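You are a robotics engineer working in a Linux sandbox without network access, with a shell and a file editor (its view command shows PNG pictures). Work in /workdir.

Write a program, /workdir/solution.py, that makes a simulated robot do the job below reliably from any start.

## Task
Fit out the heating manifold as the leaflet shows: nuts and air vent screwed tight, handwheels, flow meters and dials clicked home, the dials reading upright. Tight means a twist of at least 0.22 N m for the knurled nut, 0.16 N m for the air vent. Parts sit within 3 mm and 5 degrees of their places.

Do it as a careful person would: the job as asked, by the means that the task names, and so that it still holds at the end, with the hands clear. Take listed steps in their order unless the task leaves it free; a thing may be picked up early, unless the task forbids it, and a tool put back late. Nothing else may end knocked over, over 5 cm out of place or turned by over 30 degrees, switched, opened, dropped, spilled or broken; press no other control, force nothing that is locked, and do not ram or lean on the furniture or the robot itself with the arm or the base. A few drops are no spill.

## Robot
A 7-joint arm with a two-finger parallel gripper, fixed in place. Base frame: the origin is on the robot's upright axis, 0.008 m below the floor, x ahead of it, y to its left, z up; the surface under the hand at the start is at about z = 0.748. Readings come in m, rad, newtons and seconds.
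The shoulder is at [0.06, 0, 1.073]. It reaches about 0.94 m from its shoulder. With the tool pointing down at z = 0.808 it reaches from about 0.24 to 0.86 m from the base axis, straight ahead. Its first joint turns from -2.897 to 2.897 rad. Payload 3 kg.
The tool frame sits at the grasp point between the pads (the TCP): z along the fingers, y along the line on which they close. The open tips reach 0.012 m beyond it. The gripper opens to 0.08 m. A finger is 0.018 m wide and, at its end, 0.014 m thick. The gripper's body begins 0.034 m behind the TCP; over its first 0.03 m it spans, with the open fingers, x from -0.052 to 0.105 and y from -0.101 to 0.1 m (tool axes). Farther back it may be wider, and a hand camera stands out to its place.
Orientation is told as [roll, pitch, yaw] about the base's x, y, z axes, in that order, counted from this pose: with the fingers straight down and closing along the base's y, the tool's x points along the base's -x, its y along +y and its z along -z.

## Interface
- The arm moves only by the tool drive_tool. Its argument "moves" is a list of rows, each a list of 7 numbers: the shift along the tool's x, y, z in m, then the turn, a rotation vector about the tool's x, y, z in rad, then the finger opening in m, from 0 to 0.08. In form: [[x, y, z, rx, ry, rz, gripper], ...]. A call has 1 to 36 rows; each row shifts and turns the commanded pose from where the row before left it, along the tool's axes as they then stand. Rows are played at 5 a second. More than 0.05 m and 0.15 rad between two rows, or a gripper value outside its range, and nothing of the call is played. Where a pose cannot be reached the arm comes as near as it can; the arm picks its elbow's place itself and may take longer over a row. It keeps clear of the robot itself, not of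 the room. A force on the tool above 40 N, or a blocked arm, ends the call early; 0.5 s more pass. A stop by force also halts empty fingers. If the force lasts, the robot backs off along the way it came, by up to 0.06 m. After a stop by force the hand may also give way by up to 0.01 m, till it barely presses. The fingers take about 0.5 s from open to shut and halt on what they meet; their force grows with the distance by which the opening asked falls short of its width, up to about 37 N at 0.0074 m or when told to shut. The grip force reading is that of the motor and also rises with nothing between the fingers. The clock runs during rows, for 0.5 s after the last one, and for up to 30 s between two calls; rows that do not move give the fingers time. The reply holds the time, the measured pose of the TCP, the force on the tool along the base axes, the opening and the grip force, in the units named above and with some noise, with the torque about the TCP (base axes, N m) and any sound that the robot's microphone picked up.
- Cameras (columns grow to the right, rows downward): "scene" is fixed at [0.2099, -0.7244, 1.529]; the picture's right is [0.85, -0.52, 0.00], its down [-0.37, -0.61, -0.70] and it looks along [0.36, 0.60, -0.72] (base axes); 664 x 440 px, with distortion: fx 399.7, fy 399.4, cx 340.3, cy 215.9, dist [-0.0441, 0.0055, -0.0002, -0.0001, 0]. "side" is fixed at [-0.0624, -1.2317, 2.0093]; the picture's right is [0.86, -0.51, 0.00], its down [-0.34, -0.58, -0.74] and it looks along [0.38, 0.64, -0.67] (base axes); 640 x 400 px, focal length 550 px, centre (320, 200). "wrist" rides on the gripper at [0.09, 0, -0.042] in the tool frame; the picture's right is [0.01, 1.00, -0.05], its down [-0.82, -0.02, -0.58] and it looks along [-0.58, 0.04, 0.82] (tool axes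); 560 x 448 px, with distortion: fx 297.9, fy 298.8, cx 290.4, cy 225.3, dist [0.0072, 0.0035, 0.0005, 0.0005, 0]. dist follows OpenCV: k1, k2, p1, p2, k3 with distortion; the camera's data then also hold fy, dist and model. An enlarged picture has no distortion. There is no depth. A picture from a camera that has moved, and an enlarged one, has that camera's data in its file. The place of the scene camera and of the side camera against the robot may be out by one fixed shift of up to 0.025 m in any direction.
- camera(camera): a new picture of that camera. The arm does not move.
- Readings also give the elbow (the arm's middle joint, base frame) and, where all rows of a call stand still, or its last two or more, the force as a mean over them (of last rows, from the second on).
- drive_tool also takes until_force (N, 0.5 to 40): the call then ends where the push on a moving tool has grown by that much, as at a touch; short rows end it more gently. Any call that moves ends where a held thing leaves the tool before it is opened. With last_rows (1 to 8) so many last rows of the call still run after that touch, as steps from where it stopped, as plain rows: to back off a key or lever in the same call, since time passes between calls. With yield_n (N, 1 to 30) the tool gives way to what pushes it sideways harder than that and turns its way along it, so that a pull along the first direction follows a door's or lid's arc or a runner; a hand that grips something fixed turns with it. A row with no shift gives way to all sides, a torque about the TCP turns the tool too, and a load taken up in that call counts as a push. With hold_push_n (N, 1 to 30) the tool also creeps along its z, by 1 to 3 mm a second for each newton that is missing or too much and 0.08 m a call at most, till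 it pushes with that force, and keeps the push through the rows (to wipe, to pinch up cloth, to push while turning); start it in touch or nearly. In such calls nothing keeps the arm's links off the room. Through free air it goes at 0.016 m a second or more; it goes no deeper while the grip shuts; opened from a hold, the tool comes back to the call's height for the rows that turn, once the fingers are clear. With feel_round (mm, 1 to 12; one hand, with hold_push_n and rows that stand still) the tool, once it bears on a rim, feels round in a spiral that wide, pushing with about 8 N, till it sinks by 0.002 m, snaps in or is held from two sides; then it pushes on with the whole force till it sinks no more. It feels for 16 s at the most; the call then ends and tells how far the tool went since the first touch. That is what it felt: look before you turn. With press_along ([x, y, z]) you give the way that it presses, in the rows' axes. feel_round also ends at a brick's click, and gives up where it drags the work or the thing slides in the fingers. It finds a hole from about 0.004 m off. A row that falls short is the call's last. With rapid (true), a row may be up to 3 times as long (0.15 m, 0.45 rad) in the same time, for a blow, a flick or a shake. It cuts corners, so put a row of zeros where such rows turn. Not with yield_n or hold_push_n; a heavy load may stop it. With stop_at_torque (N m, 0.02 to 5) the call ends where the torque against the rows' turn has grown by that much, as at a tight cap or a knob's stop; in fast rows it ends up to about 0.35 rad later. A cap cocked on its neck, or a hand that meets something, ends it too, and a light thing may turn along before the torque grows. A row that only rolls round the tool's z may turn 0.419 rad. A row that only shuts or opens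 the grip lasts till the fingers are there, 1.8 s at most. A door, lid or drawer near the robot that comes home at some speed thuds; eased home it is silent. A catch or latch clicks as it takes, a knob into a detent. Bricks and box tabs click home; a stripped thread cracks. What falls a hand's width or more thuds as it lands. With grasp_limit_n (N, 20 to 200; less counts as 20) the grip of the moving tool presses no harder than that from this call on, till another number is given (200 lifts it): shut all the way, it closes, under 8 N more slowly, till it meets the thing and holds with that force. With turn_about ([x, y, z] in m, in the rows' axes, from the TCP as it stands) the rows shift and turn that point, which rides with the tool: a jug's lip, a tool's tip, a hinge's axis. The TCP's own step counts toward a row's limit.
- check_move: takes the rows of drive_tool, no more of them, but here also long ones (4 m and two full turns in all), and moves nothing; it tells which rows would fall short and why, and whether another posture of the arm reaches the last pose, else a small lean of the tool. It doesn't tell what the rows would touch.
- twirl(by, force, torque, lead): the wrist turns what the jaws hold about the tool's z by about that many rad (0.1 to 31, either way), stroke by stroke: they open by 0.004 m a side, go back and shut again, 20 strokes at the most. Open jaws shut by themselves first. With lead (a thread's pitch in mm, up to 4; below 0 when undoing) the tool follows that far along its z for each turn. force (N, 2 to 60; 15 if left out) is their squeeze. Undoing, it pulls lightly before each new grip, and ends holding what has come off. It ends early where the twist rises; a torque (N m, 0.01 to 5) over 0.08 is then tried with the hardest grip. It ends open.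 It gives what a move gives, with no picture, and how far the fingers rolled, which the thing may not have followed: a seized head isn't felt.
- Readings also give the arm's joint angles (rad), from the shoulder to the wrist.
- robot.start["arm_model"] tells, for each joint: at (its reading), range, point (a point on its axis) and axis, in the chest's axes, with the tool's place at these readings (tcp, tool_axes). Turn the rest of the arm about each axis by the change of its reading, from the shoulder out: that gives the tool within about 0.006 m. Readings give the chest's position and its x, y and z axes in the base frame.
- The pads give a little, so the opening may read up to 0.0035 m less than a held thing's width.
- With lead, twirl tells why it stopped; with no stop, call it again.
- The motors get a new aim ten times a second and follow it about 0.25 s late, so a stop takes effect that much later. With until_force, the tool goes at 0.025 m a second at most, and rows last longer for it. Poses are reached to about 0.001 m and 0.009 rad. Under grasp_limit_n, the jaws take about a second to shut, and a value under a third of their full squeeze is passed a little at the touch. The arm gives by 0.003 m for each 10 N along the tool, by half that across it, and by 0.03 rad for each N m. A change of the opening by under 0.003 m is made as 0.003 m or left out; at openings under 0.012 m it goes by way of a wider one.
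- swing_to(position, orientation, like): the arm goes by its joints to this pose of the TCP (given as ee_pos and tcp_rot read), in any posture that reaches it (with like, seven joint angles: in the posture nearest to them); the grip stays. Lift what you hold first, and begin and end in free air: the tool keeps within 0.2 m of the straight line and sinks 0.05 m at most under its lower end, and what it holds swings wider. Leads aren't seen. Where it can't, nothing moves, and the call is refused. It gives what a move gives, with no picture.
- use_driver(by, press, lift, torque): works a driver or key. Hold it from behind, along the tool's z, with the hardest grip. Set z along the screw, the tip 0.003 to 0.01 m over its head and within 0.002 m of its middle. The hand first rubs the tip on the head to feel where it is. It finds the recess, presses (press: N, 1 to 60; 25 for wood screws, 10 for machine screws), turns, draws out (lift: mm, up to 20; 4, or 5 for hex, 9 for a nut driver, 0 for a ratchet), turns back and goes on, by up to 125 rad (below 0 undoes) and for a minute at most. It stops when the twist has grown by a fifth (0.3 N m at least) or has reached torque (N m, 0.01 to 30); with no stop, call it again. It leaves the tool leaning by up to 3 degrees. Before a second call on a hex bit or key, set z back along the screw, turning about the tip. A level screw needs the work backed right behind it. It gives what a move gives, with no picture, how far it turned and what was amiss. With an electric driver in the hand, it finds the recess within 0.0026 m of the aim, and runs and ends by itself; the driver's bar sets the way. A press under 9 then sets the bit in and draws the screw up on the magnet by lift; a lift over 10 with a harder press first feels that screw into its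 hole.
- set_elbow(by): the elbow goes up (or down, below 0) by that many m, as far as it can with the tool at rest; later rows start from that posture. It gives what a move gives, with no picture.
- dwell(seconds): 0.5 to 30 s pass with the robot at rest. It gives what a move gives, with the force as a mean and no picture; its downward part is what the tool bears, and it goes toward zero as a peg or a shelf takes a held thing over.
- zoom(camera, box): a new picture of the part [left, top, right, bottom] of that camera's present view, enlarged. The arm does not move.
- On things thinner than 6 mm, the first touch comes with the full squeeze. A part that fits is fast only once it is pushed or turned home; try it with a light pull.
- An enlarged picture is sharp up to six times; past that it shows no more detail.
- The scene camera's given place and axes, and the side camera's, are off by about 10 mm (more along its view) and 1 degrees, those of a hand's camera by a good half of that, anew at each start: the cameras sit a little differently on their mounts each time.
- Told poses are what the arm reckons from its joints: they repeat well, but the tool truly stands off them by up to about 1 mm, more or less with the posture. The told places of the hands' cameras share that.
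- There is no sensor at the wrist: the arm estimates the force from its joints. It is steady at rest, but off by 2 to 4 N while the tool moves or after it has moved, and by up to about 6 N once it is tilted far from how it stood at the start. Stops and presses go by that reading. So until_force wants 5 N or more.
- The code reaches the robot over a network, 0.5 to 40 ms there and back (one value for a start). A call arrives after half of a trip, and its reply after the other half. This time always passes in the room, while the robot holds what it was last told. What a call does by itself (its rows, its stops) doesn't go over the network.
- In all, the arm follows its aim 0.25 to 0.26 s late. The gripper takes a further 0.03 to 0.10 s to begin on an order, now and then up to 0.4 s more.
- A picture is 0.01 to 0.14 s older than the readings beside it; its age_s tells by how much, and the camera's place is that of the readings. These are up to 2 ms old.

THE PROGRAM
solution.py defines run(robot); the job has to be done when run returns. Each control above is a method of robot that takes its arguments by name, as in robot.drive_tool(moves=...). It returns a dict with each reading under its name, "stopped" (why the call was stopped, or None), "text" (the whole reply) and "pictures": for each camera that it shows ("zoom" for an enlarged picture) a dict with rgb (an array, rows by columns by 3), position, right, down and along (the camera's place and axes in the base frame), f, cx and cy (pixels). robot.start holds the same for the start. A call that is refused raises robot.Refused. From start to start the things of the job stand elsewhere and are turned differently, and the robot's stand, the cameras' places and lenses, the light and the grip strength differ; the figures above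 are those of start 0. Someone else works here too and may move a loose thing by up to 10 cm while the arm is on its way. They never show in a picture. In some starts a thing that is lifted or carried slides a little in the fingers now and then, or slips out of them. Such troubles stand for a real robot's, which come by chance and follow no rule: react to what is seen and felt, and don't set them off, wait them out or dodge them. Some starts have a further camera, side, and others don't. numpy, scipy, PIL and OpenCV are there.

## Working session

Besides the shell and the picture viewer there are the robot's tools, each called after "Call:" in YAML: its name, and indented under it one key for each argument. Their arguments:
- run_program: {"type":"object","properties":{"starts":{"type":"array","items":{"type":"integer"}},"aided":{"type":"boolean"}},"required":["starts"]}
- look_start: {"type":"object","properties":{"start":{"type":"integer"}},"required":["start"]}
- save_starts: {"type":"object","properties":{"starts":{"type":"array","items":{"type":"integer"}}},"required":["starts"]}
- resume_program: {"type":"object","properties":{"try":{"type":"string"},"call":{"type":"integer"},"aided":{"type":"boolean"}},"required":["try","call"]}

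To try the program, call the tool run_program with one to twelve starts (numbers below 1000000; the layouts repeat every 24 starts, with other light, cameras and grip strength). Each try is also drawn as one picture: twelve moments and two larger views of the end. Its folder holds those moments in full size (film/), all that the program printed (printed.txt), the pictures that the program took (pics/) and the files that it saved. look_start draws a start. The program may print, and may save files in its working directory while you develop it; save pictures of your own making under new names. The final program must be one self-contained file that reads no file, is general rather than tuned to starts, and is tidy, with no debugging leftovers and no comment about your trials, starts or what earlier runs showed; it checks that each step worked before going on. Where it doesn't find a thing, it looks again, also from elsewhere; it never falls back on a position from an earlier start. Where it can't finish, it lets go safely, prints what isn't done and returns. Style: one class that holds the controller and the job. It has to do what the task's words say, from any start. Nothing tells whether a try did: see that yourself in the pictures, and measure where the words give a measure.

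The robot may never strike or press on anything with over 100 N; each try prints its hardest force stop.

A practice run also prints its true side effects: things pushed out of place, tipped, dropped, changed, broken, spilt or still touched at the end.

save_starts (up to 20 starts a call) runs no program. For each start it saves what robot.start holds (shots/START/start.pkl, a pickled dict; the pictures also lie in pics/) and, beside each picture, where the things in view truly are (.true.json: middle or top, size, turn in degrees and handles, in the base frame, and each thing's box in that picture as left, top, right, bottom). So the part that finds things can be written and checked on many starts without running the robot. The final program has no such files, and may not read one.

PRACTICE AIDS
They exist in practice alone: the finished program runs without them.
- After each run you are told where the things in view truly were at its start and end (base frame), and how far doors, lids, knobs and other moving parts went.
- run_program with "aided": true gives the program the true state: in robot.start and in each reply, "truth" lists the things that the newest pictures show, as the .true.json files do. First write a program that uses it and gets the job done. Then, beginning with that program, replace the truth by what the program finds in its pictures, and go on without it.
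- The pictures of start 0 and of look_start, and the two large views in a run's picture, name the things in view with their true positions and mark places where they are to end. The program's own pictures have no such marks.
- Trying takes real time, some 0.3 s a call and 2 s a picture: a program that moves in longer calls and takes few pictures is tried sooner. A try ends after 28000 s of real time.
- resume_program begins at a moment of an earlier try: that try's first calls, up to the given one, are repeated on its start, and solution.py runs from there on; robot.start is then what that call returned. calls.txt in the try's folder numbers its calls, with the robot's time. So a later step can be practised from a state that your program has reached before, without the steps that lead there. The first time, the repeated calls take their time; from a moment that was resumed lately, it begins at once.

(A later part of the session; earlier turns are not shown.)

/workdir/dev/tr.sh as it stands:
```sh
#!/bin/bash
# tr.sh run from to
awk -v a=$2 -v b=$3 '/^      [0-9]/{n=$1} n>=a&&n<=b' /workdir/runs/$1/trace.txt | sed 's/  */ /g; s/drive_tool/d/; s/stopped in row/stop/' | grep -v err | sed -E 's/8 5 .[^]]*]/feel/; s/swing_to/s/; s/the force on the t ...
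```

Call:
run_program:
  starts: [36,37,38,39,40,41,42,43,44,45,46,47]

```text
start 36: the program ran to its end; ended at 1423 s after 480 calls; force stops 0; side effects: none; picture: runs/044_start36/film.png
truly, at the start (base frame, m): valve insert middle [0.753, 0.272, 0.761], turned 83.0 degrees; valve insert middle [0.756, 0.132, 0.761], turned -42.0 degrees; valve insert middle [0.725, 0.499, 0.761], turned -5.0 degrees; knurled nut middle [0.473, -0.06, 0.746], turned -167.0 degrees; knurled nut middle [0.579, 0.354, 0.746], turned -163.0 degrees; knurled nut middle [0.495, 0.273, 0.746], turned 141.0 degrees; blue handwheel middle [0.585, -0.303, 0.749], turned -97.0 degrees; green handwheel middle [0.431, 0.299, 0.749], turned -96.0 degrees; yellow handwheel middle [0.482, -0.161, 0.749], turned -93.0 degrees; flow meter middle [0.864, -0.315, 0.75], turned 12.0 degrees; flow meter middle [0.723, -0.14, 0.75], turned 76.0 degrees; flow meter middle [0.734, -0.016, 0.75], turned 45.0 degrees; pressure gauge middle [0.495, 0.176, 0.758], turned 26.0 degrees; dial thermometer middle [0.72, 0.074, 0.758], turned -160.0 degrees; air vent middle [0.474, -0.231, 0.754], turned 105.0 degrees; valve block middle [0.678, 0.389, 0.763], turned -54.0 degrees
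truly, at the end (base frame, m): valve insert middle [0.656, 0.104, 0.819], turned 90.0 degrees; valve insert middle [0.653, 0.047, 0.819], turned -37.0 degrees; valve insert middle [0.65, -0.011, 0.819], turned 138.0 degrees; knurled nut middle [0.653, 0.047, 0.811], turned -73.0 degrees; knurled nut middle [0.656, 0.104, 0.811], turned -129.0 degrees; knurled nut middle [0.65, -0.011, 0.811], turned 133.0 degrees; blue handwheel middle [0.656, 0.104, 0.841], turned 141.0 degrees; green handwheel middle [0.653, 0.047, 0.841], turned 162.0 degrees; yellow handwheel middle [0.65, -0.011, 0.841], turned -127.0 degrees; flow meter middle [0.574, -0.007, 0.824], turned -89.0 degrees; flow meter middle [0.576, 0.05, 0.824], turned -95.0 degrees; flow meter middle [0.579, 0.108, 0.824], turned 106.0 degrees; pressure gauge middle [0.659, 0.164, 0.816], turned -93.0 degrees; dial thermometer middle [0.582, 0.167, 0.816], turned -93.0 degrees; air vent middle [0.647, -0.07, 0.823], turned 119.0 degrees; valve block middle [0.678, 0.389, 0.763], turned -54.0 degrees
|V|V|V|K-|K|K|Ass|B|Gs|Yf|F(slip 280)f|Fs|F(slip 359)sf|Pf|Tsf fitted 15 t 1423 real 1722 cpu 171 yaw -93.0

start 37: the program ran to its end; ended at 1331 s after 466 calls; force stops 0; side effects: none; picture: runs/044_start37/film.png
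truly, at the start (base frame, m): valve insert middle [0.559, 0.276, 0.77], turned -36.0 degrees; valve insert middle [0.833, 0.309, 0.77], turned -94.0 degrees; valve insert middle [0.632, 0.399, 0.77], turned -141.0 degrees; knurled nut middle [0.604, 0.531, 0.756], turned 25.0 degrees; knurled nut middle [0.507, 0.243, 0.756], turned 98.0 degrees; knurled nut middle [0.608, -0.239, 0.756], turned -9.0 degrees; blue handwheel middle [0.552, -0.273, 0.759], turned -99.0 degrees; green handwheel middle [0.62, -0.192, 0.759], turned -110.0 degrees; yellow handwheel middle [0.435, 0.377, 0.759], turned -79.0 degrees; flow meter middle [0.819, -0.293, 0.76], turned -32.0 degrees; flow meter middle [0.541, -0.212, 0.759], turned -134.0 degrees; flow meter middle [0.685, -0.383, 0.76], turned -43.0 degrees; pressure gauge middle [0.793, 0.24, 0.768], turned 60.0 degrees; dial thermometer middle [0.507, -0.098, 0.768], turned 99.0 degrees; air vent middle [0.812, -0.149, 0.764], turned 128.0 degrees
truly, at the end (base frame, m): valve insert middle [0.689, 0.075, 0.829], turned -20.0 degrees; valve insert middle [0.691, 0.017, 0.829], turned -79.0 degrees; valve insert middle [0.688, 0.133, 0.829], turned -124.0 degrees; knurled nut middle [0.689, 0.075, 0.821], turned -46.0 degrees; knurled nut middle [0.688, 0.133, 0.821], turned 46.0 degrees; knurled nut middle [0.691, 0.017, 0.821], turned 34.0 degrees; blue handwheel middle [0.688, 0.133, 0.851], turned -138.0 degrees; green handwheel middle [0.689, 0.075, 0.851], turned -144.0 degrees; yellow handwheel middle [0.691, 0.017, 0.851], turned -44.0 degrees; flow meter middle [0.612, 0.073, 0.834], turned -168.0 degrees; flow meter middle [0.611, 0.13, 0.834], turned 114.0 degrees; flow meter middle [0.614, 0.015, 0.834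], turned -82.0 degrees; pressure gauge middle [0.686, 0.192, 0.826], turned -88.0 degrees; dial thermometer middle [0.609, 0.19, 0.826], turned -88.0 degrees; air vent middle [0.693, -0.042, 0.833], turned 61.0 degrees; valve block middle [0.732, 0.366, 0.757], turned -93.0 degrees
trouble 228 the fingers did not close on the yellow handwheel
|V|V|V|K|K|Kf|Ass|B|Gf|Y(slip 258)|Ff|Fs|F|P|T(slip 410)s fitted 15 t 1331 real 1680 cpu 190 yaw -88.4

start 38: the program ran to its end; ended at 1171 s after 409 calls; force stops 1, the hardest at 40 N; side effects: none; picture: runs/044_start38/film.png
truly, at the start (base frame, m): valve insert middle [0.812, 0.175, 0.758], turned 52.0 degrees; valve insert middle [0.472, 0.079, 0.758], turned 27.0 degrees; valve insert middle [0.621, 0.329, 0.758], turned 78.0 degrees; knurled nut middle [0.8, 0.327, 0.741], turned -72.0 degrees; knurled nut middle [0.411, 0.168, 0.741], turned 179.0 degrees; knurled nut middle [0.74, 0.069, 0.741], turned -144.0 degrees; blue handwheel middle [0.413, -0.373, 0.745], turned -98.0 degrees; green handwheel middle [0.563, -0.352, 0.745], turned -95.0 degrees; yellow handwheel middle [0.51, -0.376, 0.745], turned -83.0 degrees; flow meter middle [0.472, -0.595, 0.745], turned 112.0 degrees; flow meter middle [0.337, -0.45, 0.745], turned 161.0 degrees; flow meter middle [0.762, -0.379, 0.745], turned -11.0 degrees; pressure gauge middle [0.679, -0.051, 0.754], turned 35.0 degrees; dial thermometer middle [0.673, -0.163, 0.754], turned -144.0 degrees; air vent middle [0.654, -0.607, 0.75], turned 164.0 degrees; valve block middle [0.645, 0.204, 0.743], turned -46.0 degrees
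truly, at the end (base frame, m): valve insert middle [0.626, -0.121, 0.823], turned 80.0 degrees; valve insert middle [0.623, -0.185, 0.823], turned 32.0 degrees; valve insert middle [0.63, -0.056, 0.823], turned 103.0 degrees; knurled nut middle [0.623, -0.186, 0.815], turned -179.0 degrees; knurled nut middle [0.63, -0.056, 0.815], turned 72.0 degrees; knurled nut middle [0.626, -0.121, 0.815], turned 119.0 degrees; blue handwheel middle [0.63, -0.056, 0.848], turned -25.0 degrees; green handwheel middle [0.626, -0.121, 0.848], turned 151.0 degrees; yellow handwheel middle [0.623, -0.186, 0.848], turned -72.0 degrees; flow meter middle [0.54, -0.116, 0.829], turned -123.0 degrees; flow meter middle [0.543, -0.051, 0.829], turned 128.0 degrees; flow meter middle [0.536, -0.181, 0.829], turned -154.0 degrees; pressure gauge middle [0.633, 0.011, 0.82], turned -93.0 degrees; dial thermometer middle [0.547, 0.016, 0.82], turned -93.0 degrees; air vent middle [0.619, -0.253, 0.828], turned -58.0 degrees; valve block middle [0.645, 0.204, 0.743], turned -46.0 degrees
|V|V|V|K|K|Ks|Ass|B|G|Y|F|F|Fs|Ps|Ts fitted 15 t 1171 real 1487 cpu 152 yaw -93.2

start 39: the program ran to its end; ended at 1210 s after 395 calls; force stops 1, the hardest at 40 N; side effects: none; picture: runs/044_start39/film.png
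truly, at the start (base frame, m): valve insert middle [0.478, 0.158, 0.767], turned 98.0 degrees; valve insert middle [0.813, 0.426, 0.767], turned -27.0 degrees; valve insert middle [0.54, 0.366, 0.767], turned 177.0 degrees; knurled nut middle [0.734, 0.193, 0.752], turned -108.0 degrees; knurled nut middle [0.435, 0.253, 0.752], turned 85.0 degrees; knurled nut middle [0.495, 0.326, 0.752], turned -46.0 degrees; blue handwheel middle [0.505, -0.263, 0.756], turned -59.0 degrees; green handwheel middle [0.646, -0.187, 0.756], turned -41.0 degrees; yellow handwheel middle [0.62, -0.305, 0.756], turned -87.0 degrees; flow meter middle [0.768, -0.163, 0.756], turned 157.0 degrees; flow meter middle [0.74, -0.089, 0.756], turned -123.0 degrees; flow meter middle [0.761, -0.266, 0.756], turned 156.0 degrees; pressure gauge middle [0.754, 0.298, 0.764], turned -155.0 degrees; dial thermometer middle [0.456, -0.198, 0.764], turned -46.0 degrees; air vent middle [0.496, -0.459, 0.76], turned -43.0 degrees; leaflet middle [0.904, 0.01, 0.882], turned -84.0 degrees
truly, at the end (base frame, m): valve insert middle [0.664, 0.013, 0.822], turned 103.0 degrees; valve insert middle [0.669, -0.042, 0.822], turned 125.0 degrees; valve insert middle [0.66, 0.069, 0.822], turned 178.0 degrees; knurled nut middle [0.669, -0.042, 0.815], turned 28.0 degrees; knurled nut middle [0.664, 0.013, 0.815], turned -106.0 degrees; knurled nut middle [0.66, 0.068, 0.815], turned 92.0 degrees; blue handwheel middle [0.66, 0.068, 0.844], turned -43.0 degrees; green handwheel middle [0.664, 0.013, 0.844], turned -9.0 degrees; yellow handwheel middle [0.669, -0.042, 0.844], turned -110.0 degrees; flow meter middle [0.586, 0.062, 0.827], turned 91.0 degrees; flow meter middle [0.595, -0.048, 0.827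], turned -88.0 degrees; flow meter middle [0.591, 0.007, 0.827], turned -130.0 degrees; pressure gauge middle [0.655, 0.125, 0.82], turned -85.0 degrees; dial thermometer middle [0.582, 0.12, 0.82], turned -84.0 degrees; air vent middle [0.673, -0.099, 0.826], turned 101.0 degrees; valve block middle [0.643, 0.333, 0.754], turned -112.0 degrees
|V|V|V|K+|K+|K|As|B|Gs|Y|Fs|Fs|Fs|P|Tf fitted 15 t 1210 real 1498 cpu 124 yaw -85.4

start 40: the program ran to its end; ended at 1261 s after 421 calls; force stops 0; side effects: none; picture: runs/044_start40/film.png
truly, at the start (base frame, m): valve insert middle [0.567, 0.358, 0.76], turned -96.0 degrees; valve insert middle [0.797, 0.418, 0.76], turned 50.0 degrees; valve insert middle [0.736, 0.534, 0.76], turned 49.0 degrees; knurled nut middle [0.736, 0.424, 0.744], turned -19.0 degrees; knurled nut middle [0.462, 0.478, 0.744], turned -33.0 degrees; knurled nut middle [0.453, 0.375, 0.744], turned -8.0 degrees; blue handwheel middle [0.443, -0.052, 0.748], turned -79.0 degrees; green handwheel middle [0.462, -0.169, 0.748], turned -66.0 degrees; yellow handwheel middle [0.529, -0.157, 0.748], turned -88.0 degrees; flow meter middle [0.566, -0.39, 0.748], turned -29.0 degrees; flow meter middle [0.738, 0.013, 0.748], turned 96.0 degrees; flow meter middle [0.784, -0.111, 0.748], turned 144.0 degrees; pressure gauge middle [0.707, 0.324, 0.757], turned 4.0 degrees; dial thermometer middle [0.728, 0.19, 0.757], turned 44.0 degrees; air vent middle [0.546, -0.281, 0.753], turned 178.0 degrees
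truly, at the end (base frame, m): valve insert middle [0.659, 0.118, 0.826], turned -47.0 degrees; valve insert middle [0.655, 0.183, 0.826], turned -146.0 degrees; valve insert middle [0.663, 0.054, 0.826], turned -180.0 degrees; knurled nut middle [0.663, 0.054, 0.818], turned -173.0 degrees; knurled nut middle [0.655, 0.183, 0.818], turned -55.0 degrees; knurled nut middle [0.659, 0.118, 0.818], turned -16.0 degrees; blue handwheel middle [0.655, 0.183, 0.851], turned -129.0 degrees; green handwheel middle [0.659, 0.118, 0.851], turned -123.0 degrees; yellow handwheel middle [0.663, 0.054, 0.851], turned 14.0 degrees; flow meter middle [0.573, 0.113, 0.832], turned -125.0 degrees; flow meter middle [0.569, 0.178, 0.832], turned 177.0 degrees; flow meter middle [0.577, 0.048, 0.832], turned -122.0 degrees; pressure gauge middle [0.651, 0.25, 0.823], turned -86.0 degrees; dial thermometer middle [0.565, 0.245, 0.823], turned -86.0 degrees; air vent middle [0.667, -0.013, 0.831], turned -81.0 degrees; valve block middle [0.659, 0.448, 0.746], turned -85.0 degrees
trouble 134 the fingers did not close on the knurled nut
|V|V|V|K|K|Ks|Ass|B|G|Y|F|F|Fsf|P|Ts fitted 15 t 1261 real 1493 cpu 148 yaw -86.3

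start 41: the program ran to its end; ended at 1241 s after 414 calls; force stops 0; side effects: none; picture: runs/044_start41/film.png
truly, at the start (base frame, m): valve insert middle [0.677, 0.395, 0.77], turned -93.0 degrees; valve insert middle [0.798, 0.202, 0.77], turned -29.0 degrees; valve insert middle [0.748, -0.001, 0.77], turned 50.0 degrees; knurled nut middle [0.831, 0.088, 0.755], turned -176.0 degrees; knurled nut middle [0.595, 0.236, 0.755], turned -98.0 degrees; knurled nut middle [0.477, 0.182, 0.755], turned 90.0 degrees; blue handwheel middle [0.422, -0.483, 0.759], turned -85.0 degrees; green handwheel middle [0.449, -0.272, 0.759], turned -88.0 degrees; yellow handwheel middle [0.521, -0.354, 0.759], turned -109.0 degrees; flow meter middle [0.719, -0.312, 0.759], turned 118.0 degrees; flow meter middle [0.734, -0.403, 0.759], turned 80.0 degrees; flow meter middle [0.549, -0.646, 0.759], turned -24.0 degrees; pressure gauge middle [0.718, -0.079, 0.767], turned 175.0 degrees; dial thermometer middle [0.704, -0.233, 0.767], turned -122.0 degrees; air vent middle [0.661, -0.566, 0.763], turned 152.0 degrees; valve block middle [0.681, 0.175, 0.757], turned -117.0 degrees
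truly, at the end (base frame, m): valve insert middle [0.621, -0.103, 0.827], turned -107.0 degrees; valve insert middle [0.622, -0.046, 0.827], turned -24.0 degrees; valve insert middle [0.62, -0.159, 0.827], turned 33.0 degrees; knurled nut middle [0.62, -0.159, 0.819], turned 145.0 degrees; knurled nut middle [0.621, -0.046, 0.819], turned 146.0 degrees; knurled nut middle [0.621, -0.103, 0.819], turned 125.0 degrees; blue handwheel middle [0.621, -0.046, 0.849], turned -23.0 degrees; green handwheel middle [0.621, -0.103, 0.849], turned -54.0 degrees; yellow handwheel middle [0.62, -0.159, 0.849], turned -177.0 degrees; flow meter middle [0.545, -0.158, 0.832], turned -130.0 degrees; flow meter middle [0.545, -0.102, 0.832], turned -109.0 degrees; flow meter middle [0.546, -0.045, 0.832], turned 155.0 degrees; pressure gauge middle [0.622, 0.012, 0.824], turned -91.0 degrees; dial thermometer middle [0.547, 0.013, 0.824], turned -91.0 degrees; air vent middle [0.619, -0.218, 0.831], turned -73.0 degrees; valve block middle [0.681, 0.175, 0.757], turned -117.0 degrees
|V|V|V|K+|K|Ks|Ass|B|G|Y|F|Fs|Fsf|Ps|Ts fitted 15 t 1241 real 1472 cpu 109 yaw -90.7

start 42: the program ran to its end; ended at 1152 s after 405 calls; force stops 0; side effects: none; picture: runs/044_start42/film.png
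truly, at the start (base frame, m): valve insert middle [0.48, 0.197, 0.755], turned 145.0 degrees; valve insert middle [0.672, 0.168, 0.755], turned 30.0 degrees; valve insert middle [0.737, 0.112, 0.755], turned 2.0 degrees; knurled nut middle [0.802, 0.339, 0.74], turned -166.0 degrees; knurled nut middle [0.334, 0.063, 0.74], turned -151.0 degrees; knurled nut middle [0.714, 0.245, 0.74], turned -8.0 degrees; blue handwheel middle [0.445, -0.307, 0.744], turned -85.0 degrees; green handwheel middle [0.519, -0.221, 0.744], turned -72.0 degrees; yellow handwheel middle [0.567, -0.302, 0.744], turned -75.0 degrees; flow meter middle [0.82, -0.325, 0.744], turned -19.0 degrees; flow meter middle [0.717, -0.042, 0.744], turned -144.0 degrees; flow meter middle [0.714, -0.39, 0.744], turned 140.0 degrees; pressure gauge middle [0.463, 0.319, 0.752], turned 64.0 degrees; dial thermometer middle [0.46, -0.381, 0.752], turned 17.0 degrees; air vent middle [0.543, -0.489, 0.749], turned 19.0 degrees; valve block middle [0.609, 0.322, 0.742], turned -95.0 degrees
truly, at the end (base frame, m): valve insert middle [0.626, 0.062, 0.815], turned -175.0 degrees; valve insert middle [0.625, 0.003, 0.815], turned 24.0 degrees; valve insert middle [0.623, -0.057, 0.815], turned 30.0 degrees; knurled nut middle [0.623, -0.057, 0.808], turned 156.0 degrees; knurled nut middle [0.625, 0.003, 0.808], turned -161.0 degrees; knurled nut middle [0.626, 0.062, 0.808], turned -93.0 degrees; blue handwheel middle [0.626, 0.062, 0.838], turned -46.0 degrees; green handwheel middle [0.625, 0.003, 0.838], turned -82.0 degrees; yellow handwheel middle [0.623, -0.057, 0.838], turned -132.0 degrees; flow meter middle [0.545, 0.005, 0.82], turned -110.0 degrees; flow meter middle [0.544, -0.055,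 0.82], turned -132.0 degrees; flow meter middle [0.547, 0.064, 0.82], turned 108.0 degrees; pressure gauge middle [0.627, 0.124, 0.813], turned -92.0 degrees; dial thermometer middle [0.548, 0.125, 0.813], turned -91.0 degrees; air vent middle [0.622, -0.118, 0.82], turned 37.0 degrees; valve block middle [0.609, 0.322, 0.742], turned -95.0 degrees
|V|V|V|K|Ks|Ks|As|B|G|Y|Fs|Fs|Fs|P|T fitted 15 t 1152 real 1475 cpu 142 yaw -91.3

start 43: the program ran to its end; ended at 1354 s after 505 calls; force stops 1, the hardest at 40 N; side effects: none; picture: runs/044_start43/film.png
truly, at the start (base frame, m): valve insert middle [0.863, 0.351, 0.758], turned 86.0 degrees; valve insert middle [0.662, 0.416, 0.758], turned 159.0 degrees; valve insert middle [0.511, 0.212, 0.758], turned -90.0 degrees; knurled nut middle [0.484, -0.172, 0.742], turned 162.0 degrees; knurled nut middle [0.815, 0.261, 0.742], turned 10.0 degrees; knurled nut middle [0.62, 0.312, 0.742], turned -30.0 degrees; blue handwheel middle [0.536, -0.193, 0.746], turned -77.0 degrees; green handwheel middle [0.429, 0.174, 0.746], turned -98.0 degrees; yellow handwheel middle [0.618, -0.345, 0.746], turned -115.0 degrees; flow meter middle [0.751, 0.002, 0.746], turned 20.0 degrees; flow meter middle [0.501, -0.281, 0.746], turned 179.0 degrees; flow meter middle [0.843, -0.303, 0.746], turned -31.0 degrees; pressure gauge middle [0.775, 0.174, 0.755], turned -98.0 degrees; dial thermometer middle [0.764, 0.064, 0.755], turned 26.0 degrees; air vent middle [0.739, -0.457, 0.751], turned -98.0 degrees
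truly, at the end (base frame, m): valve insert middle [0.692, -0.023, 0.822], turned -120.0 degrees; valve insert middle [0.694, 0.039, 0.822], turned 164.0 degrees; valve insert middle [0.696, 0.102, 0.822], turned -62.0 degrees; knurled nut middle [0.694, 0.039, 0.814], turned 83.0 degrees; knurled nut middle [0.692, -0.023, 0.814], turned -19.0 degrees; knurled nut middle [0.696, 0.102, 0.814], turned -31.0 degrees; blue handwheel middle [0.696, 0.102, 0.846], turned -94.0 degrees; green handwheel middle [0.694, 0.039, 0.846], turned -143.0 degrees; yellow handwheel middle [0.692, -0.023, 0.846], turned -139.0 degrees; flow meter middle [0.61, 0.042, 0.827], turned 135.0 degrees; flow meter middle [0.612, 0.105, 0.827], turned 127.0 degrees; flow meter middle [0.608, -0.021, 0.827], turned -135.0 degrees; pressure gauge middle [0.698, 0.167, 0.819], turned -92.0 degrees; dial thermometer middle [0.614, 0.17, 0.819], turned -91.0 degrees; air vent middle [0.69, -0.089, 0.826], turned -62.0 degrees; valve block middle [0.747, 0.343, 0.744], turned -94.0 degrees
|Vs|V|V|K|K|K(slip 147)|As|B|G|Y|F(slip 274)|F|Fs|P|T(slip 405)ssssf fitted 15 t 1354 real 1647 cpu 221 yaw -91.8

start 44: the program ran to its end; ended at 1205 s after 407 calls; force stops 0; side effects: none; picture: runs/044_start44/film.png
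truly, at the start (base frame, m): valve insert middle [0.437, 0.445, 0.754], turned -90.0 degrees; valve insert middle [0.489, 0.353, 0.754], turned 105.0 degrees; valve insert middle [0.592, 0.49, 0.754], turned -2.0 degrees; knurled nut middle [0.455, 0.256, 0.739], turned -82.0 degrees; knurled nut middle [0.72, 0.366, 0.739], turned 25.0 degrees; knurled nut middle [0.766, 0.308, 0.739], turned 55.0 degrees; blue handwheel middle [0.835, -0.226, 0.742], turned -82.0 degrees; green handwheel middle [0.447, -0.261, 0.742], turned -84.0 degrees; yellow handwheel middle [0.593, -0.162, 0.742], turned -74.0 degrees; flow meter middle [0.855, -0.099, 0.743], turned -111.0 degrees; flow meter middle [0.583, -0.43, 0.743], turned -152.0 degrees; flow meter middle [0.466, -0.363, 0.743], turned -35.0 degrees; pressure gauge middle [0.709, 0.449, 0.747], turned 95.0 degrees; dial thermometer middle [0.472, -0.148, 0.751], turned -152.0 degrees; air vent middle [0.471, -0.023, 0.747], turned -153.0 degrees; meter block middle [0.647, -0.231, 0.74], turned -142.0 degrees
truly, at the end (base frame, m): valve insert middle [0.637, 0.126, 0.813], turned -83.0 degrees; valve insert middle [0.637, 0.184, 0.813], turned 121.0 degrees; valve insert middle [0.638, 0.067, 0.813], turned 6.0 degrees; knurled nut middle [0.637, 0.185, 0.805], turned -135.0 degrees; knurled nut middle [0.638, 0.067, 0.805], turned 105.0 degrees; knurled nut middle [0.637, 0.126, 0.806], turned -5.0 degrees; blue handwheel middle [0.637, 0.185, 0.836], turned -76.0 degrees; green handwheel middle [0.637, 0.126, 0.836], turned -151.0 degrees; yellow handwheel middle [0.638, 0.067, 0.836], turned -75.0 degrees; flow meter middle [0.559, 0.066, 0.818], turned -90.0 degrees; flow meter middle [0.558, 0.184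, 0.818], turned 155.0 degrees; flow meter middle [0.559, 0.125, 0.818], turned 102.0 degrees; pressure gauge middle [0.637, 0.245, 0.81], turned -90.0 degrees; dial thermometer middle [0.558, 0.245, 0.81], turned -90.0 degrees; air vent middle [0.638, 0.006, 0.818], turned 32.0 degrees; valve block middle [0.661, 0.431, 0.74], turned -90.0 degrees
trouble 153 the fingers did not close on the air vent
|V|V|V|K|K|K+|As|Bsf|Gf|Y|F|F|Fs|Ps|T fitted 15 t 1205 real 1535 cpu 194 yaw -89.5

start 45: the program ran to its end; ended at 756 s after 253 calls; force stops 0; side effects: none; picture: runs/044_start45/film.png
truly, at the start (base frame, m): valve insert middle [0.78, 0.136, 0.755], turned -83.0 degrees; valve insert middle [0.782, 0.074, 0.755], turned -30.0 degrees; valve insert middle [0.821, 0.301, 0.755], turned -148.0 degrees; knurled nut middle [0.656, 0.486, 0.739], turned 36.0 degrees; knurled nut middle [0.525, 0.05, 0.739], turned -136.0 degrees; knurled nut middle [0.638, 0.197, 0.739], turned -14.0 degrees; blue handwheel middle [0.462, -0.338, 0.742], turned -117.0 degrees; green handwheel middle [0.61, -0.311, 0.742], turned -117.0 degrees; yellow handwheel middle [0.56, -0.245, 0.742], turned -108.0 degrees; flow meter middle [0.799, -0.397, 0.743], turned -83.0 degrees; flow meter middle [0.608, -0.492, 0.743], turned 101.0 degrees; flow meter middle [0.763, -0.073, 0.743], turned -4.0 degrees; pressure gauge middle [0.605, 0.33, 0.752], turned -120.0 degrees; dial thermometer middle [0.742, 0.01, 0.752], turned 67.0 degrees; air vent middle [0.483, -0.236, 0.748], turned 41.0 degrees
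truly, at the end (base frame, m): valve insert middle [0.689, -0.032, 0.819], turned -78.0 degrees; valve insert middle [0.685, -0.096, 0.819], turned 156.0 degrees; valve insert middle [0.693, 0.032, 0.819], turned 30.0 degrees; knurled nut middle [0.847, 0.467, 0.748], turned 100.0 degrees; knurled nut middle [0.689, -0.032, 0.811], turned -104.0 degrees; knurled nut middle [0.693, 0.032, 0.811], turned -49.0 degrees; blue handwheel middle [0.462, -0.338, 0.742], turned -117.0 degrees; green handwheel middle [0.61, -0.311, 0.742], turned -117.0 degrees; yellow handwheel middle [0.56, -0.245, 0.742], turned -108.0 degrees; flow meter middle [0.799, -0.397, 0.743], turned -83.0 degrees; flow meter middle [0.608, -0.492, 0.743], turned 101.0 degrees; flow meter middle [0.436, 0.256, 0.743], turned -96.0 degrees; pressure gauge middle [0.605, 0.33, 0.752], turned -120.0 degrees; dial thermometer middle [0.742, 0.01, 0.752], turned 67.0 degrees; air vent middle [0.483, -0.236, 0.748], turned 41.0 degrees; meter block middle [0.734, -0.333, 0.74], turned -108.0 degrees
trouble 195 no knurled nut was found that the fingers can get at
trouble 214 no knurled nut was found that the fingers can get at
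trouble 233 no knurled nut was found that the fingers can get at
trouble 253 no knurled nut was found that the fingers can get at
Stopped because no knurled nut was found that the fingers can get at. Not fitted: knurled nut, air vent, blue handwheel, green handwheel, yellow handwheel, flow meter, flow meter, flow meter, pressure gauge, thermometer.
|V|V|Vs|K(slip 111)s|Ks|K fitted 5 t 756 real 1385 cpu 376 yaw -93.5

start 46: the program ran to its end; ended at 1170 s after 398 calls; force stops 0; side effects: none; picture: runs/044_start46/film.png
truly, at the start (base frame, m): valve insert middle [0.875, 0.271, 0.754], turned 18.0 degrees; valve insert middle [0.568, 0.396, 0.754], turned -75.0 degrees; valve insert middle [0.738, 0.12, 0.754], turned 138.0 degrees; knurled nut middle [0.449, 0.284, 0.739], turned -66.0 degrees; knurled nut middle [0.802, -0.007, 0.739], turned -150.0 degrees; knurled nut middle [0.604, 0.307, 0.739], turned -62.0 degrees; blue handwheel middle [0.587, -0.34, 0.743], turned -81.0 degrees; green handwheel middle [0.647, -0.203, 0.743], turned -91.0 degrees; yellow handwheel middle [0.668, -0.335, 0.743], turned -45.0 degrees; flow meter middle [0.578, -0.264, 0.743], turned -143.0 degrees; flow meter middle [0.494, -0.295, 0.743], turned 117.0 degrees; flow meter middle [0.714, -0.52, 0.743], turned -127.0 degrees; pressure gauge middle [0.797, 0.152, 0.751], turned 150.0 degrees; dial thermometer middle [0.843, -0.263, 0.751], turned -139.0 degrees; air vent middle [0.471, -0.212, 0.747], turned 115.0 degrees
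truly, at the end (base frame, m): valve insert middle [0.697, -0.055, 0.811], turned -176.0 degrees; valve insert middle [0.688, 0.06, 0.811], turned -25.0 degrees; valve insert middle [0.693, 0.002, 0.811], turned 133.0 degrees; knurled nut middle [0.693, 0.002, 0.804], turned -124.0 degrees; knurled nut middle [0.697, -0.055, 0.804], turned 5.0 degrees; knurled nut middle [0.688, 0.059, 0.804], turned -84.0 degrees; blue handwheel middle [0.688, 0.059, 0.833], turned -75.0 degrees; green handwheel middle [0.693, 0.002, 0.833], turned -27.0 degrees; yellow handwheel middle [0.697, -0.055, 0.833], turned -57.0 degrees; flow meter middle [0.621, -0.061, 0.816], turned -146.0 degrees; flow meter middle [0.617, -0.004, 0.816], turned -113.0 degrees; flow meter middle [0.612, 0.053, 0.816], turned 113.0 degrees; pressure gauge middle [0.684, 0.118, 0.809], turned -86.0 degrees; dial thermometer middle [0.608, 0.112, 0.809], turned -85.0 degrees; air vent middle [0.702, -0.114, 0.816], turned 71.0 degrees; valve block middle [0.755, 0.282, 0.741], turned -126.0 degrees
trouble 96 the fingers did not close on the knurled nut
|V|V|V|K|K|K|As|B|Gs|Yf|F|Ff|Ff|P|Tsf fitted 15 t 1170 real 1503 cpu 172 yaw -85.4

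start 47: the program ran to its end; ended at 1251 s after 420 calls; force stops 0; side effects: none; picture: runs/044_start47/film.png
truly, at the start (base frame, m): valve insert middle [0.553, 0.174, 0.771], turned -46.0 degrees; valve insert middle [0.719, 0.094, 0.771], turned -148.0 degrees; valve insert middle [0.544, 0.235, 0.771], turned 88.0 degrees; knurled nut middle [0.76, 0.288, 0.756], turned 174.0 degrees; knurled nut middle [0.493, -0.511, 0.756], turned 64.0 degrees; knurled nut middle [0.765, 0.16, 0.756], turned -101.0 degrees; blue handwheel middle [0.589, -0.337, 0.76], turned -33.0 degrees; green handwheel middle [0.533, -0.245, 0.76], turned -91.0 degrees; yellow handwheel middle [0.485, 0.027, 0.76], turned -92.0 degrees; flow meter middle [0.788, -0.446, 0.76], turned -79.0 degrees; flow meter middle [0.769, -0.061, 0.76], turned 63.0 degrees; flow meter middle [0.778, -0.374, 0.76], turned -163.0 degrees; pressure gauge middle [0.573, 0.327, 0.768], turned 149.0 degrees; dial thermometer middle [0.892, -0.221, 0.768], turned -32.0 degrees; air vent middle [0.506, -0.33, 0.765], turned -152.0 degrees; valve block middle [0.678, 0.326, 0.758], turned -134.0 degrees
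truly, at the end (base frame, m): valve insert middle [0.667, 0.017, 0.831], turned -16.0 degrees; valve insert middle [0.669, -0.101, 0.831], turned -150.0 degrees; valve insert middle [0.668, -0.042, 0.831], turned 96.0 degrees; knurled nut middle [0.667, 0.018, 0.823], turned -119.0 degrees; knurled nut middle [0.668, -0.042, 0.823], turned 12.0 degrees; knurled nut middle [0.669, -0.101, 0.823], turned -15.0 degrees; blue handwheel middle [0.667, 0.018, 0.854], turned -105.0 degrees; green handwheel middle [0.668, -0.042, 0.854], turned 145.0 degrees; yellow handwheel middle [0.669, -0.101, 0.854], turned -104.0 degrees; flow meter middle [0.589, -0.043, 0.836], turned -128.0 degrees; flow meter middle [0.59, -0.103, 0.836], turned -128.0 degrees; flow meter middle [0.588, 0.016, 0.836], turned 119.0 degrees; pressure gauge middle [0.666, 0.079, 0.828], turned -89.0 degrees; dial thermometer middle [0.587, 0.078, 0.828], turned -89.0 degrees; air vent middle [0.67, -0.163, 0.836], turned 92.0 degrees; valve block middle [0.678, 0.326, 0.758], turned -134.0 degrees
|V|V|V|K|K|K|As|Bf|Gf|Yf|F|Fs|Fs|P|T(slip 356)s fitted 15 t 1251 real 1543 cpu 148 yaw -89.2
```

```bash
cd /workdir; dev/tr.sh 044_start45 103 113 190; grep -E "STEP|plan|survey|TROUBLE" runs/044_start45/trace.txt | cut -c1-170; python dev/t_why.py 044_start45:knurled; echo; grep -E "STEP|plan|survey|TROUBLE|inspect" runs/044_start43/trace.txt | tail -17 | cut -c1-170
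```

```text
 103 219.2 d 6 [ 0.4 0.1 -94.7 0. 0. 0. ] > [683.5 -95.8 925.2] F [1.8, -1.5, 0.7] Mz -0.11 o 0.025 0.1 
STEP 3 knurled nut (-60, 40) after call 103 t 219.2
 104 224.7 s [0.86, 0.9, -0.29, 1.11, 0.25, 1.17, 0.54] 0.03 > [654.9 485.2 925.3] F [0.1, 0.0, 1.4] Mz -0.12 o 0.025 0.1 
 105 225.8 d 2 [0. 0. 0. 0. 0. 0.] > [655.2 484.9 925.3] F [0.1, -0.2, 1.2] Mz -0.12 o 0.048 0.0 
 106 227.5 d 6 [-36.4 -3.2 90.6 0. 0. 0. ] > [691.7 483.3 834.7] F [0.3, -0.1, 2.0] Mz -0.14 o 0.048 0.1 
 107 227.5 camera wrist >
 inspect knurled nut 0 moved [-0.2 0.1 0. ] e1.34 c4.7 12
 plan knurled nut [-484.8 -20.6 0. ] room 5 pitch 0 level 12 to seat
 108 230.8 d 5 [36.5 3.2 0. 0. 0. 0. ] > [655.2 485. 835. ] F [1.2, -1.2, 0.7] Mz -0.11 o 0.048 0.0 
 109 235.1 d 19 [ 0. 0. 90.4 0. 0. 0. ] 10 > [655.3 484.6 744.5] F [0.0, -1.3, 1.4] Mz 0.04 o 0.048 0.0 
 110 236.2 d 2 [0. 0. 0. 0. 0. 0.] > [655.3 484.5 744.5] F [-0.1, -1.4, 1.6] Mz 0.03 o 0.0333 36.0 
 111 238.6 d 10 [ -0.3 -0.5 -181. 0. 0. 0. ] > [655.4 484.7 926.1] F [1.2, -1.1, 0.8] Mz -0.32 o 0.0 25.3 stop 10: the held thing left the tool; the command {'heard': 'thud'}
 TROUBLE the knurled nut slipped out of the fingers [-484.6 -20.2 184.6]
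 112 244.4 s [0.8, -0.06, -0.97, 2.44, 0.0, 0.04, -3.22] 0.06 > [ 641.4 -99.4 1060. ] F [1.3, 2.4, -0.4] Mz -0.34 o 0.0 25.1 
 113 245.7 d 2 [0. 0. 0. 0. 0. 0.] > [ 641.4 -99.3 1059.9] F [1.3, 2.3, -0.5] Mz -0.34 o 0.0795 0.0 
   survey air90 blu flo99 flo99 flo99 gre knu knu knu pre the val val val yel 74s
STEP 0 valve insert (-60, 40) after call 46 t 59.5
   plan valve insert [-320.3  145.4    0. ] room 5 pitch 20 level 35.5 to seat
STEP 1 valve insert (0, 40) after call 62 t 124.5
   plan valve insert [-163.3  116.4    0. ] room 4 pitch 0 level 35.5 to seat
STEP 2 valve insert (60, 40) after call 76 t 151.3
   plan flow meter [ 59.7 125.6  16. ] room 3 pitch 0 level 22 to (None, 0)
   plan valve insert [-104.7  121.9    0. ] room 4 pitch 0 level 35.5 to seat
STEP 3 knurled nut (-60, 40) after call 103 t 219.2
   plan knurled nut [-484.8  -20.6    0. ] room 5 pitch 0 level 12 to seat
   TROUBLE the knurled nut slipped out of the fingers [-484.6  -20.2  184.6]
   survey air90 blu flo99 flo99 flo99 gre knu knu knu90 pre the yel 57s
   plan knurled nut [-212.5  -20.7    0. ] room 5 pitch 20 level 20 to (0, 0)
   plan knurled nut [-121.8 -216.     0. ] room 5 pitch 0 level 12 to seat
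STEP 4 knurled nut (0, 40) after call 163 t 453.1
   plan knurled nut [ -68.1 -118.8    0. ] room 4 pitch 10 level 12 to (0, 0)
   plan knurled nut [-103.5 -216.9    0. ] room 5 pitch 0 level 12 to seat
STEP 5 knurled nut (60, 40) after call 195 t 610.8
   TROUBLE no knurled nut was found that the fingers can get at [ -1.2  40.3 183.9]
   survey air90 blu flo99 flo99 flo99 gre knu90 pre the yel 52s
   TROUBLE no knurled nut was found that the fingers can get at [377.   -0.  311.6]
   survey air90 blu flo99 flo99 flo99 gre knu90 pre the yel 64s
   TROUBLE no knurled nut was found that the fingers can get at [245.3  -0.2 311. ]
   survey air90 blu flo99 flo99 flo99 gre knu90 pre the yel 60s
   TROUBLE no knurled nut was found that the fingers can get at [311.2  -0.1 311.1]
leaflet [[-272, 222, 2], [160, 207, 2], [166, 372, 271], [-266, 387, 271], [-272, 222, 0], [-265, 422, 0], [167, 406, 0], [160, 207, 0]] 0.001060624720734066 origin [ 0.65 -0.03  0.73] -3.4591537567470034
knurled nut 90 [0.85 0.47 0.93] [-501.37  166.72   16.86] bearing 0.5005341370988106
(True, 0, False, False, False) 130
(True, 0, False, True, False) 15
(True, 1, False, False, False) 3
(True, 1, False, True, False) 1
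(True, 2, False, False, False) 12
(True, 2, False, True, False) 4
(True, 3, False, False, False) 16
(True, 3, False, True, False) 2
(True, 4, False, False, False) 50
(True, 4, False, True, False) 2
(True, 5, False, False, False) 353

   plan pressure gauge [-130.6  113.1    0. ] room 4 pitch 0 level 34 to seat
STEP 14 thermometer (-122, -40) after call 395 t 1122.2
   inspect thermometer 0 moved [0.2 1.2 0. ] e0.98 c4.4 1
   plan thermometer [-25.9 106.3   0. ] room 3 pitch 5 level 34 to (0, 0)
   TROUBLE the thermometer slipped out of the fingers [-25.6 105.9 184.6]
   survey the180 13s
   inspect thermometer 180 moved [0.7 0.1 0. ] e1.23 c4.7 1
   plan thermometer [-93.  105.8  39. ] room 2 pitch 5 level 34 to (None, 0)
   inspect thermometer 180 moved [0.4 0.2 0. ] e1.24 c3.9 1
   plan thermometer [-258.5 -219.3   39. ] room 5 pitch 30 level 34 to (90, 5)
   inspect thermometer 90 moved [-19.7   0.8  15.8] e0.71 c5.4 2
   plan thermometer [-260.4 -265.8   22. ] room 5 pitch 25 level 34 to (0, 0)
   inspect thermometer 59 moved [  7.7  -2.7 207.8] e0.91 c5.9 2
   inspect thermometer 59 moved [ 0.4  0.3 -0.4] e0.94 c5.9 2
   plan thermometer [-215.8 -220.4    6.7] room 5 pitch 20 level 34 to (0, 0)
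   inspect thermometer 0 moved [  -0.6   -1.6 -104.7] e0.96 c6.1 2
   plan thermometer [-218.3 -220.1    0. ] room 5 pitch 0 level 34 to seat
```

View /workdir/runs/044_start45/film.png

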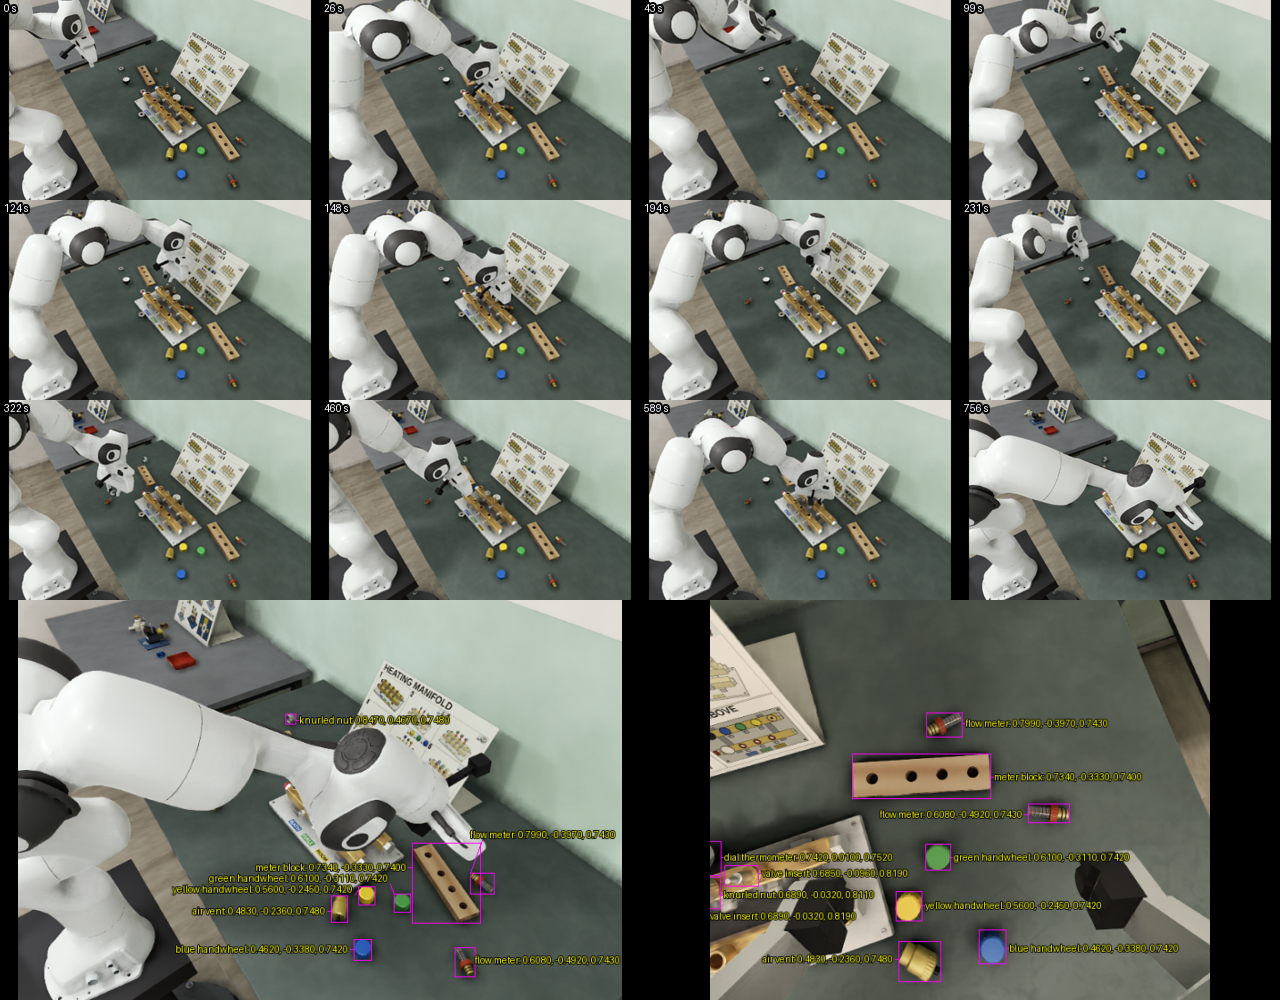

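```bash
cd /workdir && cat runs/044*/trace.txt | grep -o "stopped in row [0-9]*: .\{0,40\}\|stopped[^{]\{0,50\}" | sed 's/row [0-9]*/row/' | cut -c1-52 | sort | uniq -c; for s in 38 39 43; do grep -n -B4 -A3 "40 N\|above\|exceed" runs/044_start$s/trace.txt | grep -v " err " | cut -c1-210; done
```

```text
     17 stopped in row: it sank and bears again, or is held 
    332 stopped in row: the force on the tool changed by as 
      1 stopped in row: the force on the tool passed its lim
      7 stopped in row: the held thing left the tool; the co
229-   feels 0 [59.9 39.8 73.4]
230-      149 513.2 drive_tool 2 [0. 0. 0. 0. 0. 0.] > [668.4 -41.5 831.6] F [-0.1, 0.1, 0.8] Mz -0.02 o 0.0414 0.2  
231-      150 517.4 drive_tool 18 [    0.1     0.2    10.4     0.      0.  -1854.8] > [668.3 -41.7 820.5] F [-0.5, 0.5, 0.9] Mz 0.03 o 0.0414 0.0  
233:      151 576.3 twirl 17.0 25 0.3 1.5 > [668.7 -41.4 817.4] F [1.3, 1.7, 1.2] Mz -0.11 o 0.0294 17.7 q [-0.2, 0.6, 0.1, 2.0, -0.1, 0.6, -0.7] the force on the tool passed its limit at 40 N (the readings {'f
234-      152 579.5 drive_tool 13 [    0.      0.     -3.8    13.6    -1.8 -1309. ] > [668.7 -41.6 821.6] F [0.8, 0.4, -0.2] Mz 0.05 o 0.0426 0.1  
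236-      153 614.5 twirl 10.07 25 0.3 1.5 > [668.6 -41.4 819.8] F [2.8, 0.3, -0.6] Mz -0.06 o 0.045 0.0 q [-0.1, 0.6, 0.0, 2.0, -0.0, 0.6, -0.1] the twist at the wrist rose to the torque asked for {'fingers ro
275-   feels 0 [59.9 39.9 73.2]
276-      181 544.9 drive_tool 2 [0. 0. 0. 0. 0. 0.] > [691.1 -23.4 832.6] F [-0.4, 0.2, 1.7] Mz -0.15 o 0.0456 0.0  
277-      182 549.2 drive_tool 19 [   -0.1     0.1    11.8     0.      0.  -2000.7] > [690.5 -23.5 820.5] F [1.4, 1.0, 1.4] Mz -0.29 o 0.0456 0.0  
279:      183 595.6 twirl 17.0 25 0.3 1.5 > [691.8 -23.5 816.4] F [0.9, -1.3, 1.9] Mz -0.2 o 0.033 27.1 q [-0.2, 0.6, 0.2, 1.9, -0.2, 0.6, -0.8] the force on the tool passed its limit at 40 N (the readings {'fi
280-      184 598.5 drive_tool 12 [    0.      0.     -4.5    -5.9     1.2 -1159. ] > [691.3 -24.1 821.6] F [0.9, -0.1, 3.0] Mz -0.18 o 0.0459 0.0  
282-      185 625.5 twirl 13.386 25 0.3 1.5 > [691.2 -23.7 819.8] F [1.2, -0.8, 0.9] Mz -0.18 o 0.0507 0.1 q [0.0, 0.6, -0.0, 1.9, 0.0, 0.6, 0.1] the twist at the wrist rose to the torque asked for {'fingers ro
```

```bash
cd /workdir && grep -h "passed its" runs/04[24]*/trace.txt runs/030*/trace.txt runs/02[47]*/trace.txt | cut -c1-260; grep -h twirl runs/044*/trace.txt | sed -E 's/.*twirl ([0-9.]+).*\] ([a-z ]{0,28}).*rolled.: ([0-9.]+).*/\1 \3 \2/' | awk '{k=$3" "$4" "$5; c[k]++} END{for(k in c) print c[k],k}'
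```

```text
      223 840.8 twirl 17.0 25 0.3 1.5 > [673.  -99.3 840.4] F [-1.2, 0.9, 1.5] Mz -0.04 o 0.0292 15.9 q [-0.3, 0.5, 0.1, 1.9, -0.1, 0.7, -0.7] the force on the tool passed its limit at 40 N (the readings {'fingers rolled': 7.505, 'strokes': 3}
      408 1169.2 drive_tool 34 [ 0.  0. 40.  0.  0.  0.] 28 > [546.6  15.9 853.6] F [1.0, 1.0, 1.1] Mz -0.01 o 0.0001 0.7 q [0.0, 0.2, 0.0, 2.4, 0.0, 0.5, 1.0] stopped in row 23: the force on the tool passed its limit at {'heard': 'snap'}
      151 576.3 twirl 17.0 25 0.3 1.5 > [668.7 -41.4 817.4] F [1.3, 1.7, 1.2] Mz -0.11 o 0.0294 17.7 q [-0.2, 0.6, 0.1, 2.0, -0.1, 0.6, -0.7] the force on the tool passed its limit at 40 N (the readings {'fingers rolled': 16.93, 'strokes': 6}
      183 595.6 twirl 17.0 25 0.3 1.5 > [691.8 -23.5 816.4] F [0.9, -1.3, 1.9] Mz -0.2 o 0.033 27.1 q [-0.2, 0.6, 0.2, 1.9, -0.2, 0.6, -0.8] the force on the tool passed its limit at 40 N (the readings {'fingers rolled': 13.614, 'strokes': 5}
      320 1026.7 drive_tool 16 [13.5 -0.8 11.9  0.   0.   0. ] 28 > [580.1  46.6 831.8] F [-7.8, -1.2, 4.1] Mz -0.06 o 0.0134 30.8 q [0.2, 0.4, -0.3, 2.4, 1.7, 0.8, -2.6] stopped in row 10: the force on the tool passed its limit at {'heard': 'snap'}
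      102 263.2 twirl 17.0 25 0.3 1.5 > [703.6 106.7 820.3] F [-0.2, -0.7, -0.6] Mz 0.09 o 0.0334 18.2 the force on the tool passed its limit at 40 N (the readings {'fingers rolled': 11.519, 'strokes': 5}
      41 95.6 drive_tool 31 [ 0.  0. 18.  0.  0.  0.] 6 > [410.4  99.9 759. ] F [0.9, -0.8, 1.2] Mz 0.19 o 0.0194 0.0 stopped in row 19: the force on the tool passed its limit at 
      152 593.8 twirl 17.0 25 0.3 1.5 > [ 484.2 -458.1  818.2] F [0.3, -0.1, 0.3] Mz 0.03 o 0.0299 12.5 the force on the tool passed its limit at 40 N (the readings {'fingers rolled': 14.835, 'strokes': 6}
      372 1139.0 drive_tool 34 [ 0.  0. 40.  0.  0.  0.] 28 > [589.1 215.3 862.4] F [-0.7, 0.4, -0.4] Mz 0.19 o 0.0 0.0 stopped in row 27: the force on the tool passed its limit at {'heard': 'snap'}
      217 790.1 twirl 17.0 25 0.3 1.5 > [635.7  46.2 834.5] F [0.8, 0.1, 1.7] Mz 0.07 o 0.0307 14.1 the force on the tool passed its limit at 40 N (the readings {'fingers rolled': 8.727, 'strokes': 4}
42 the twist at
2 the force on
49   
```

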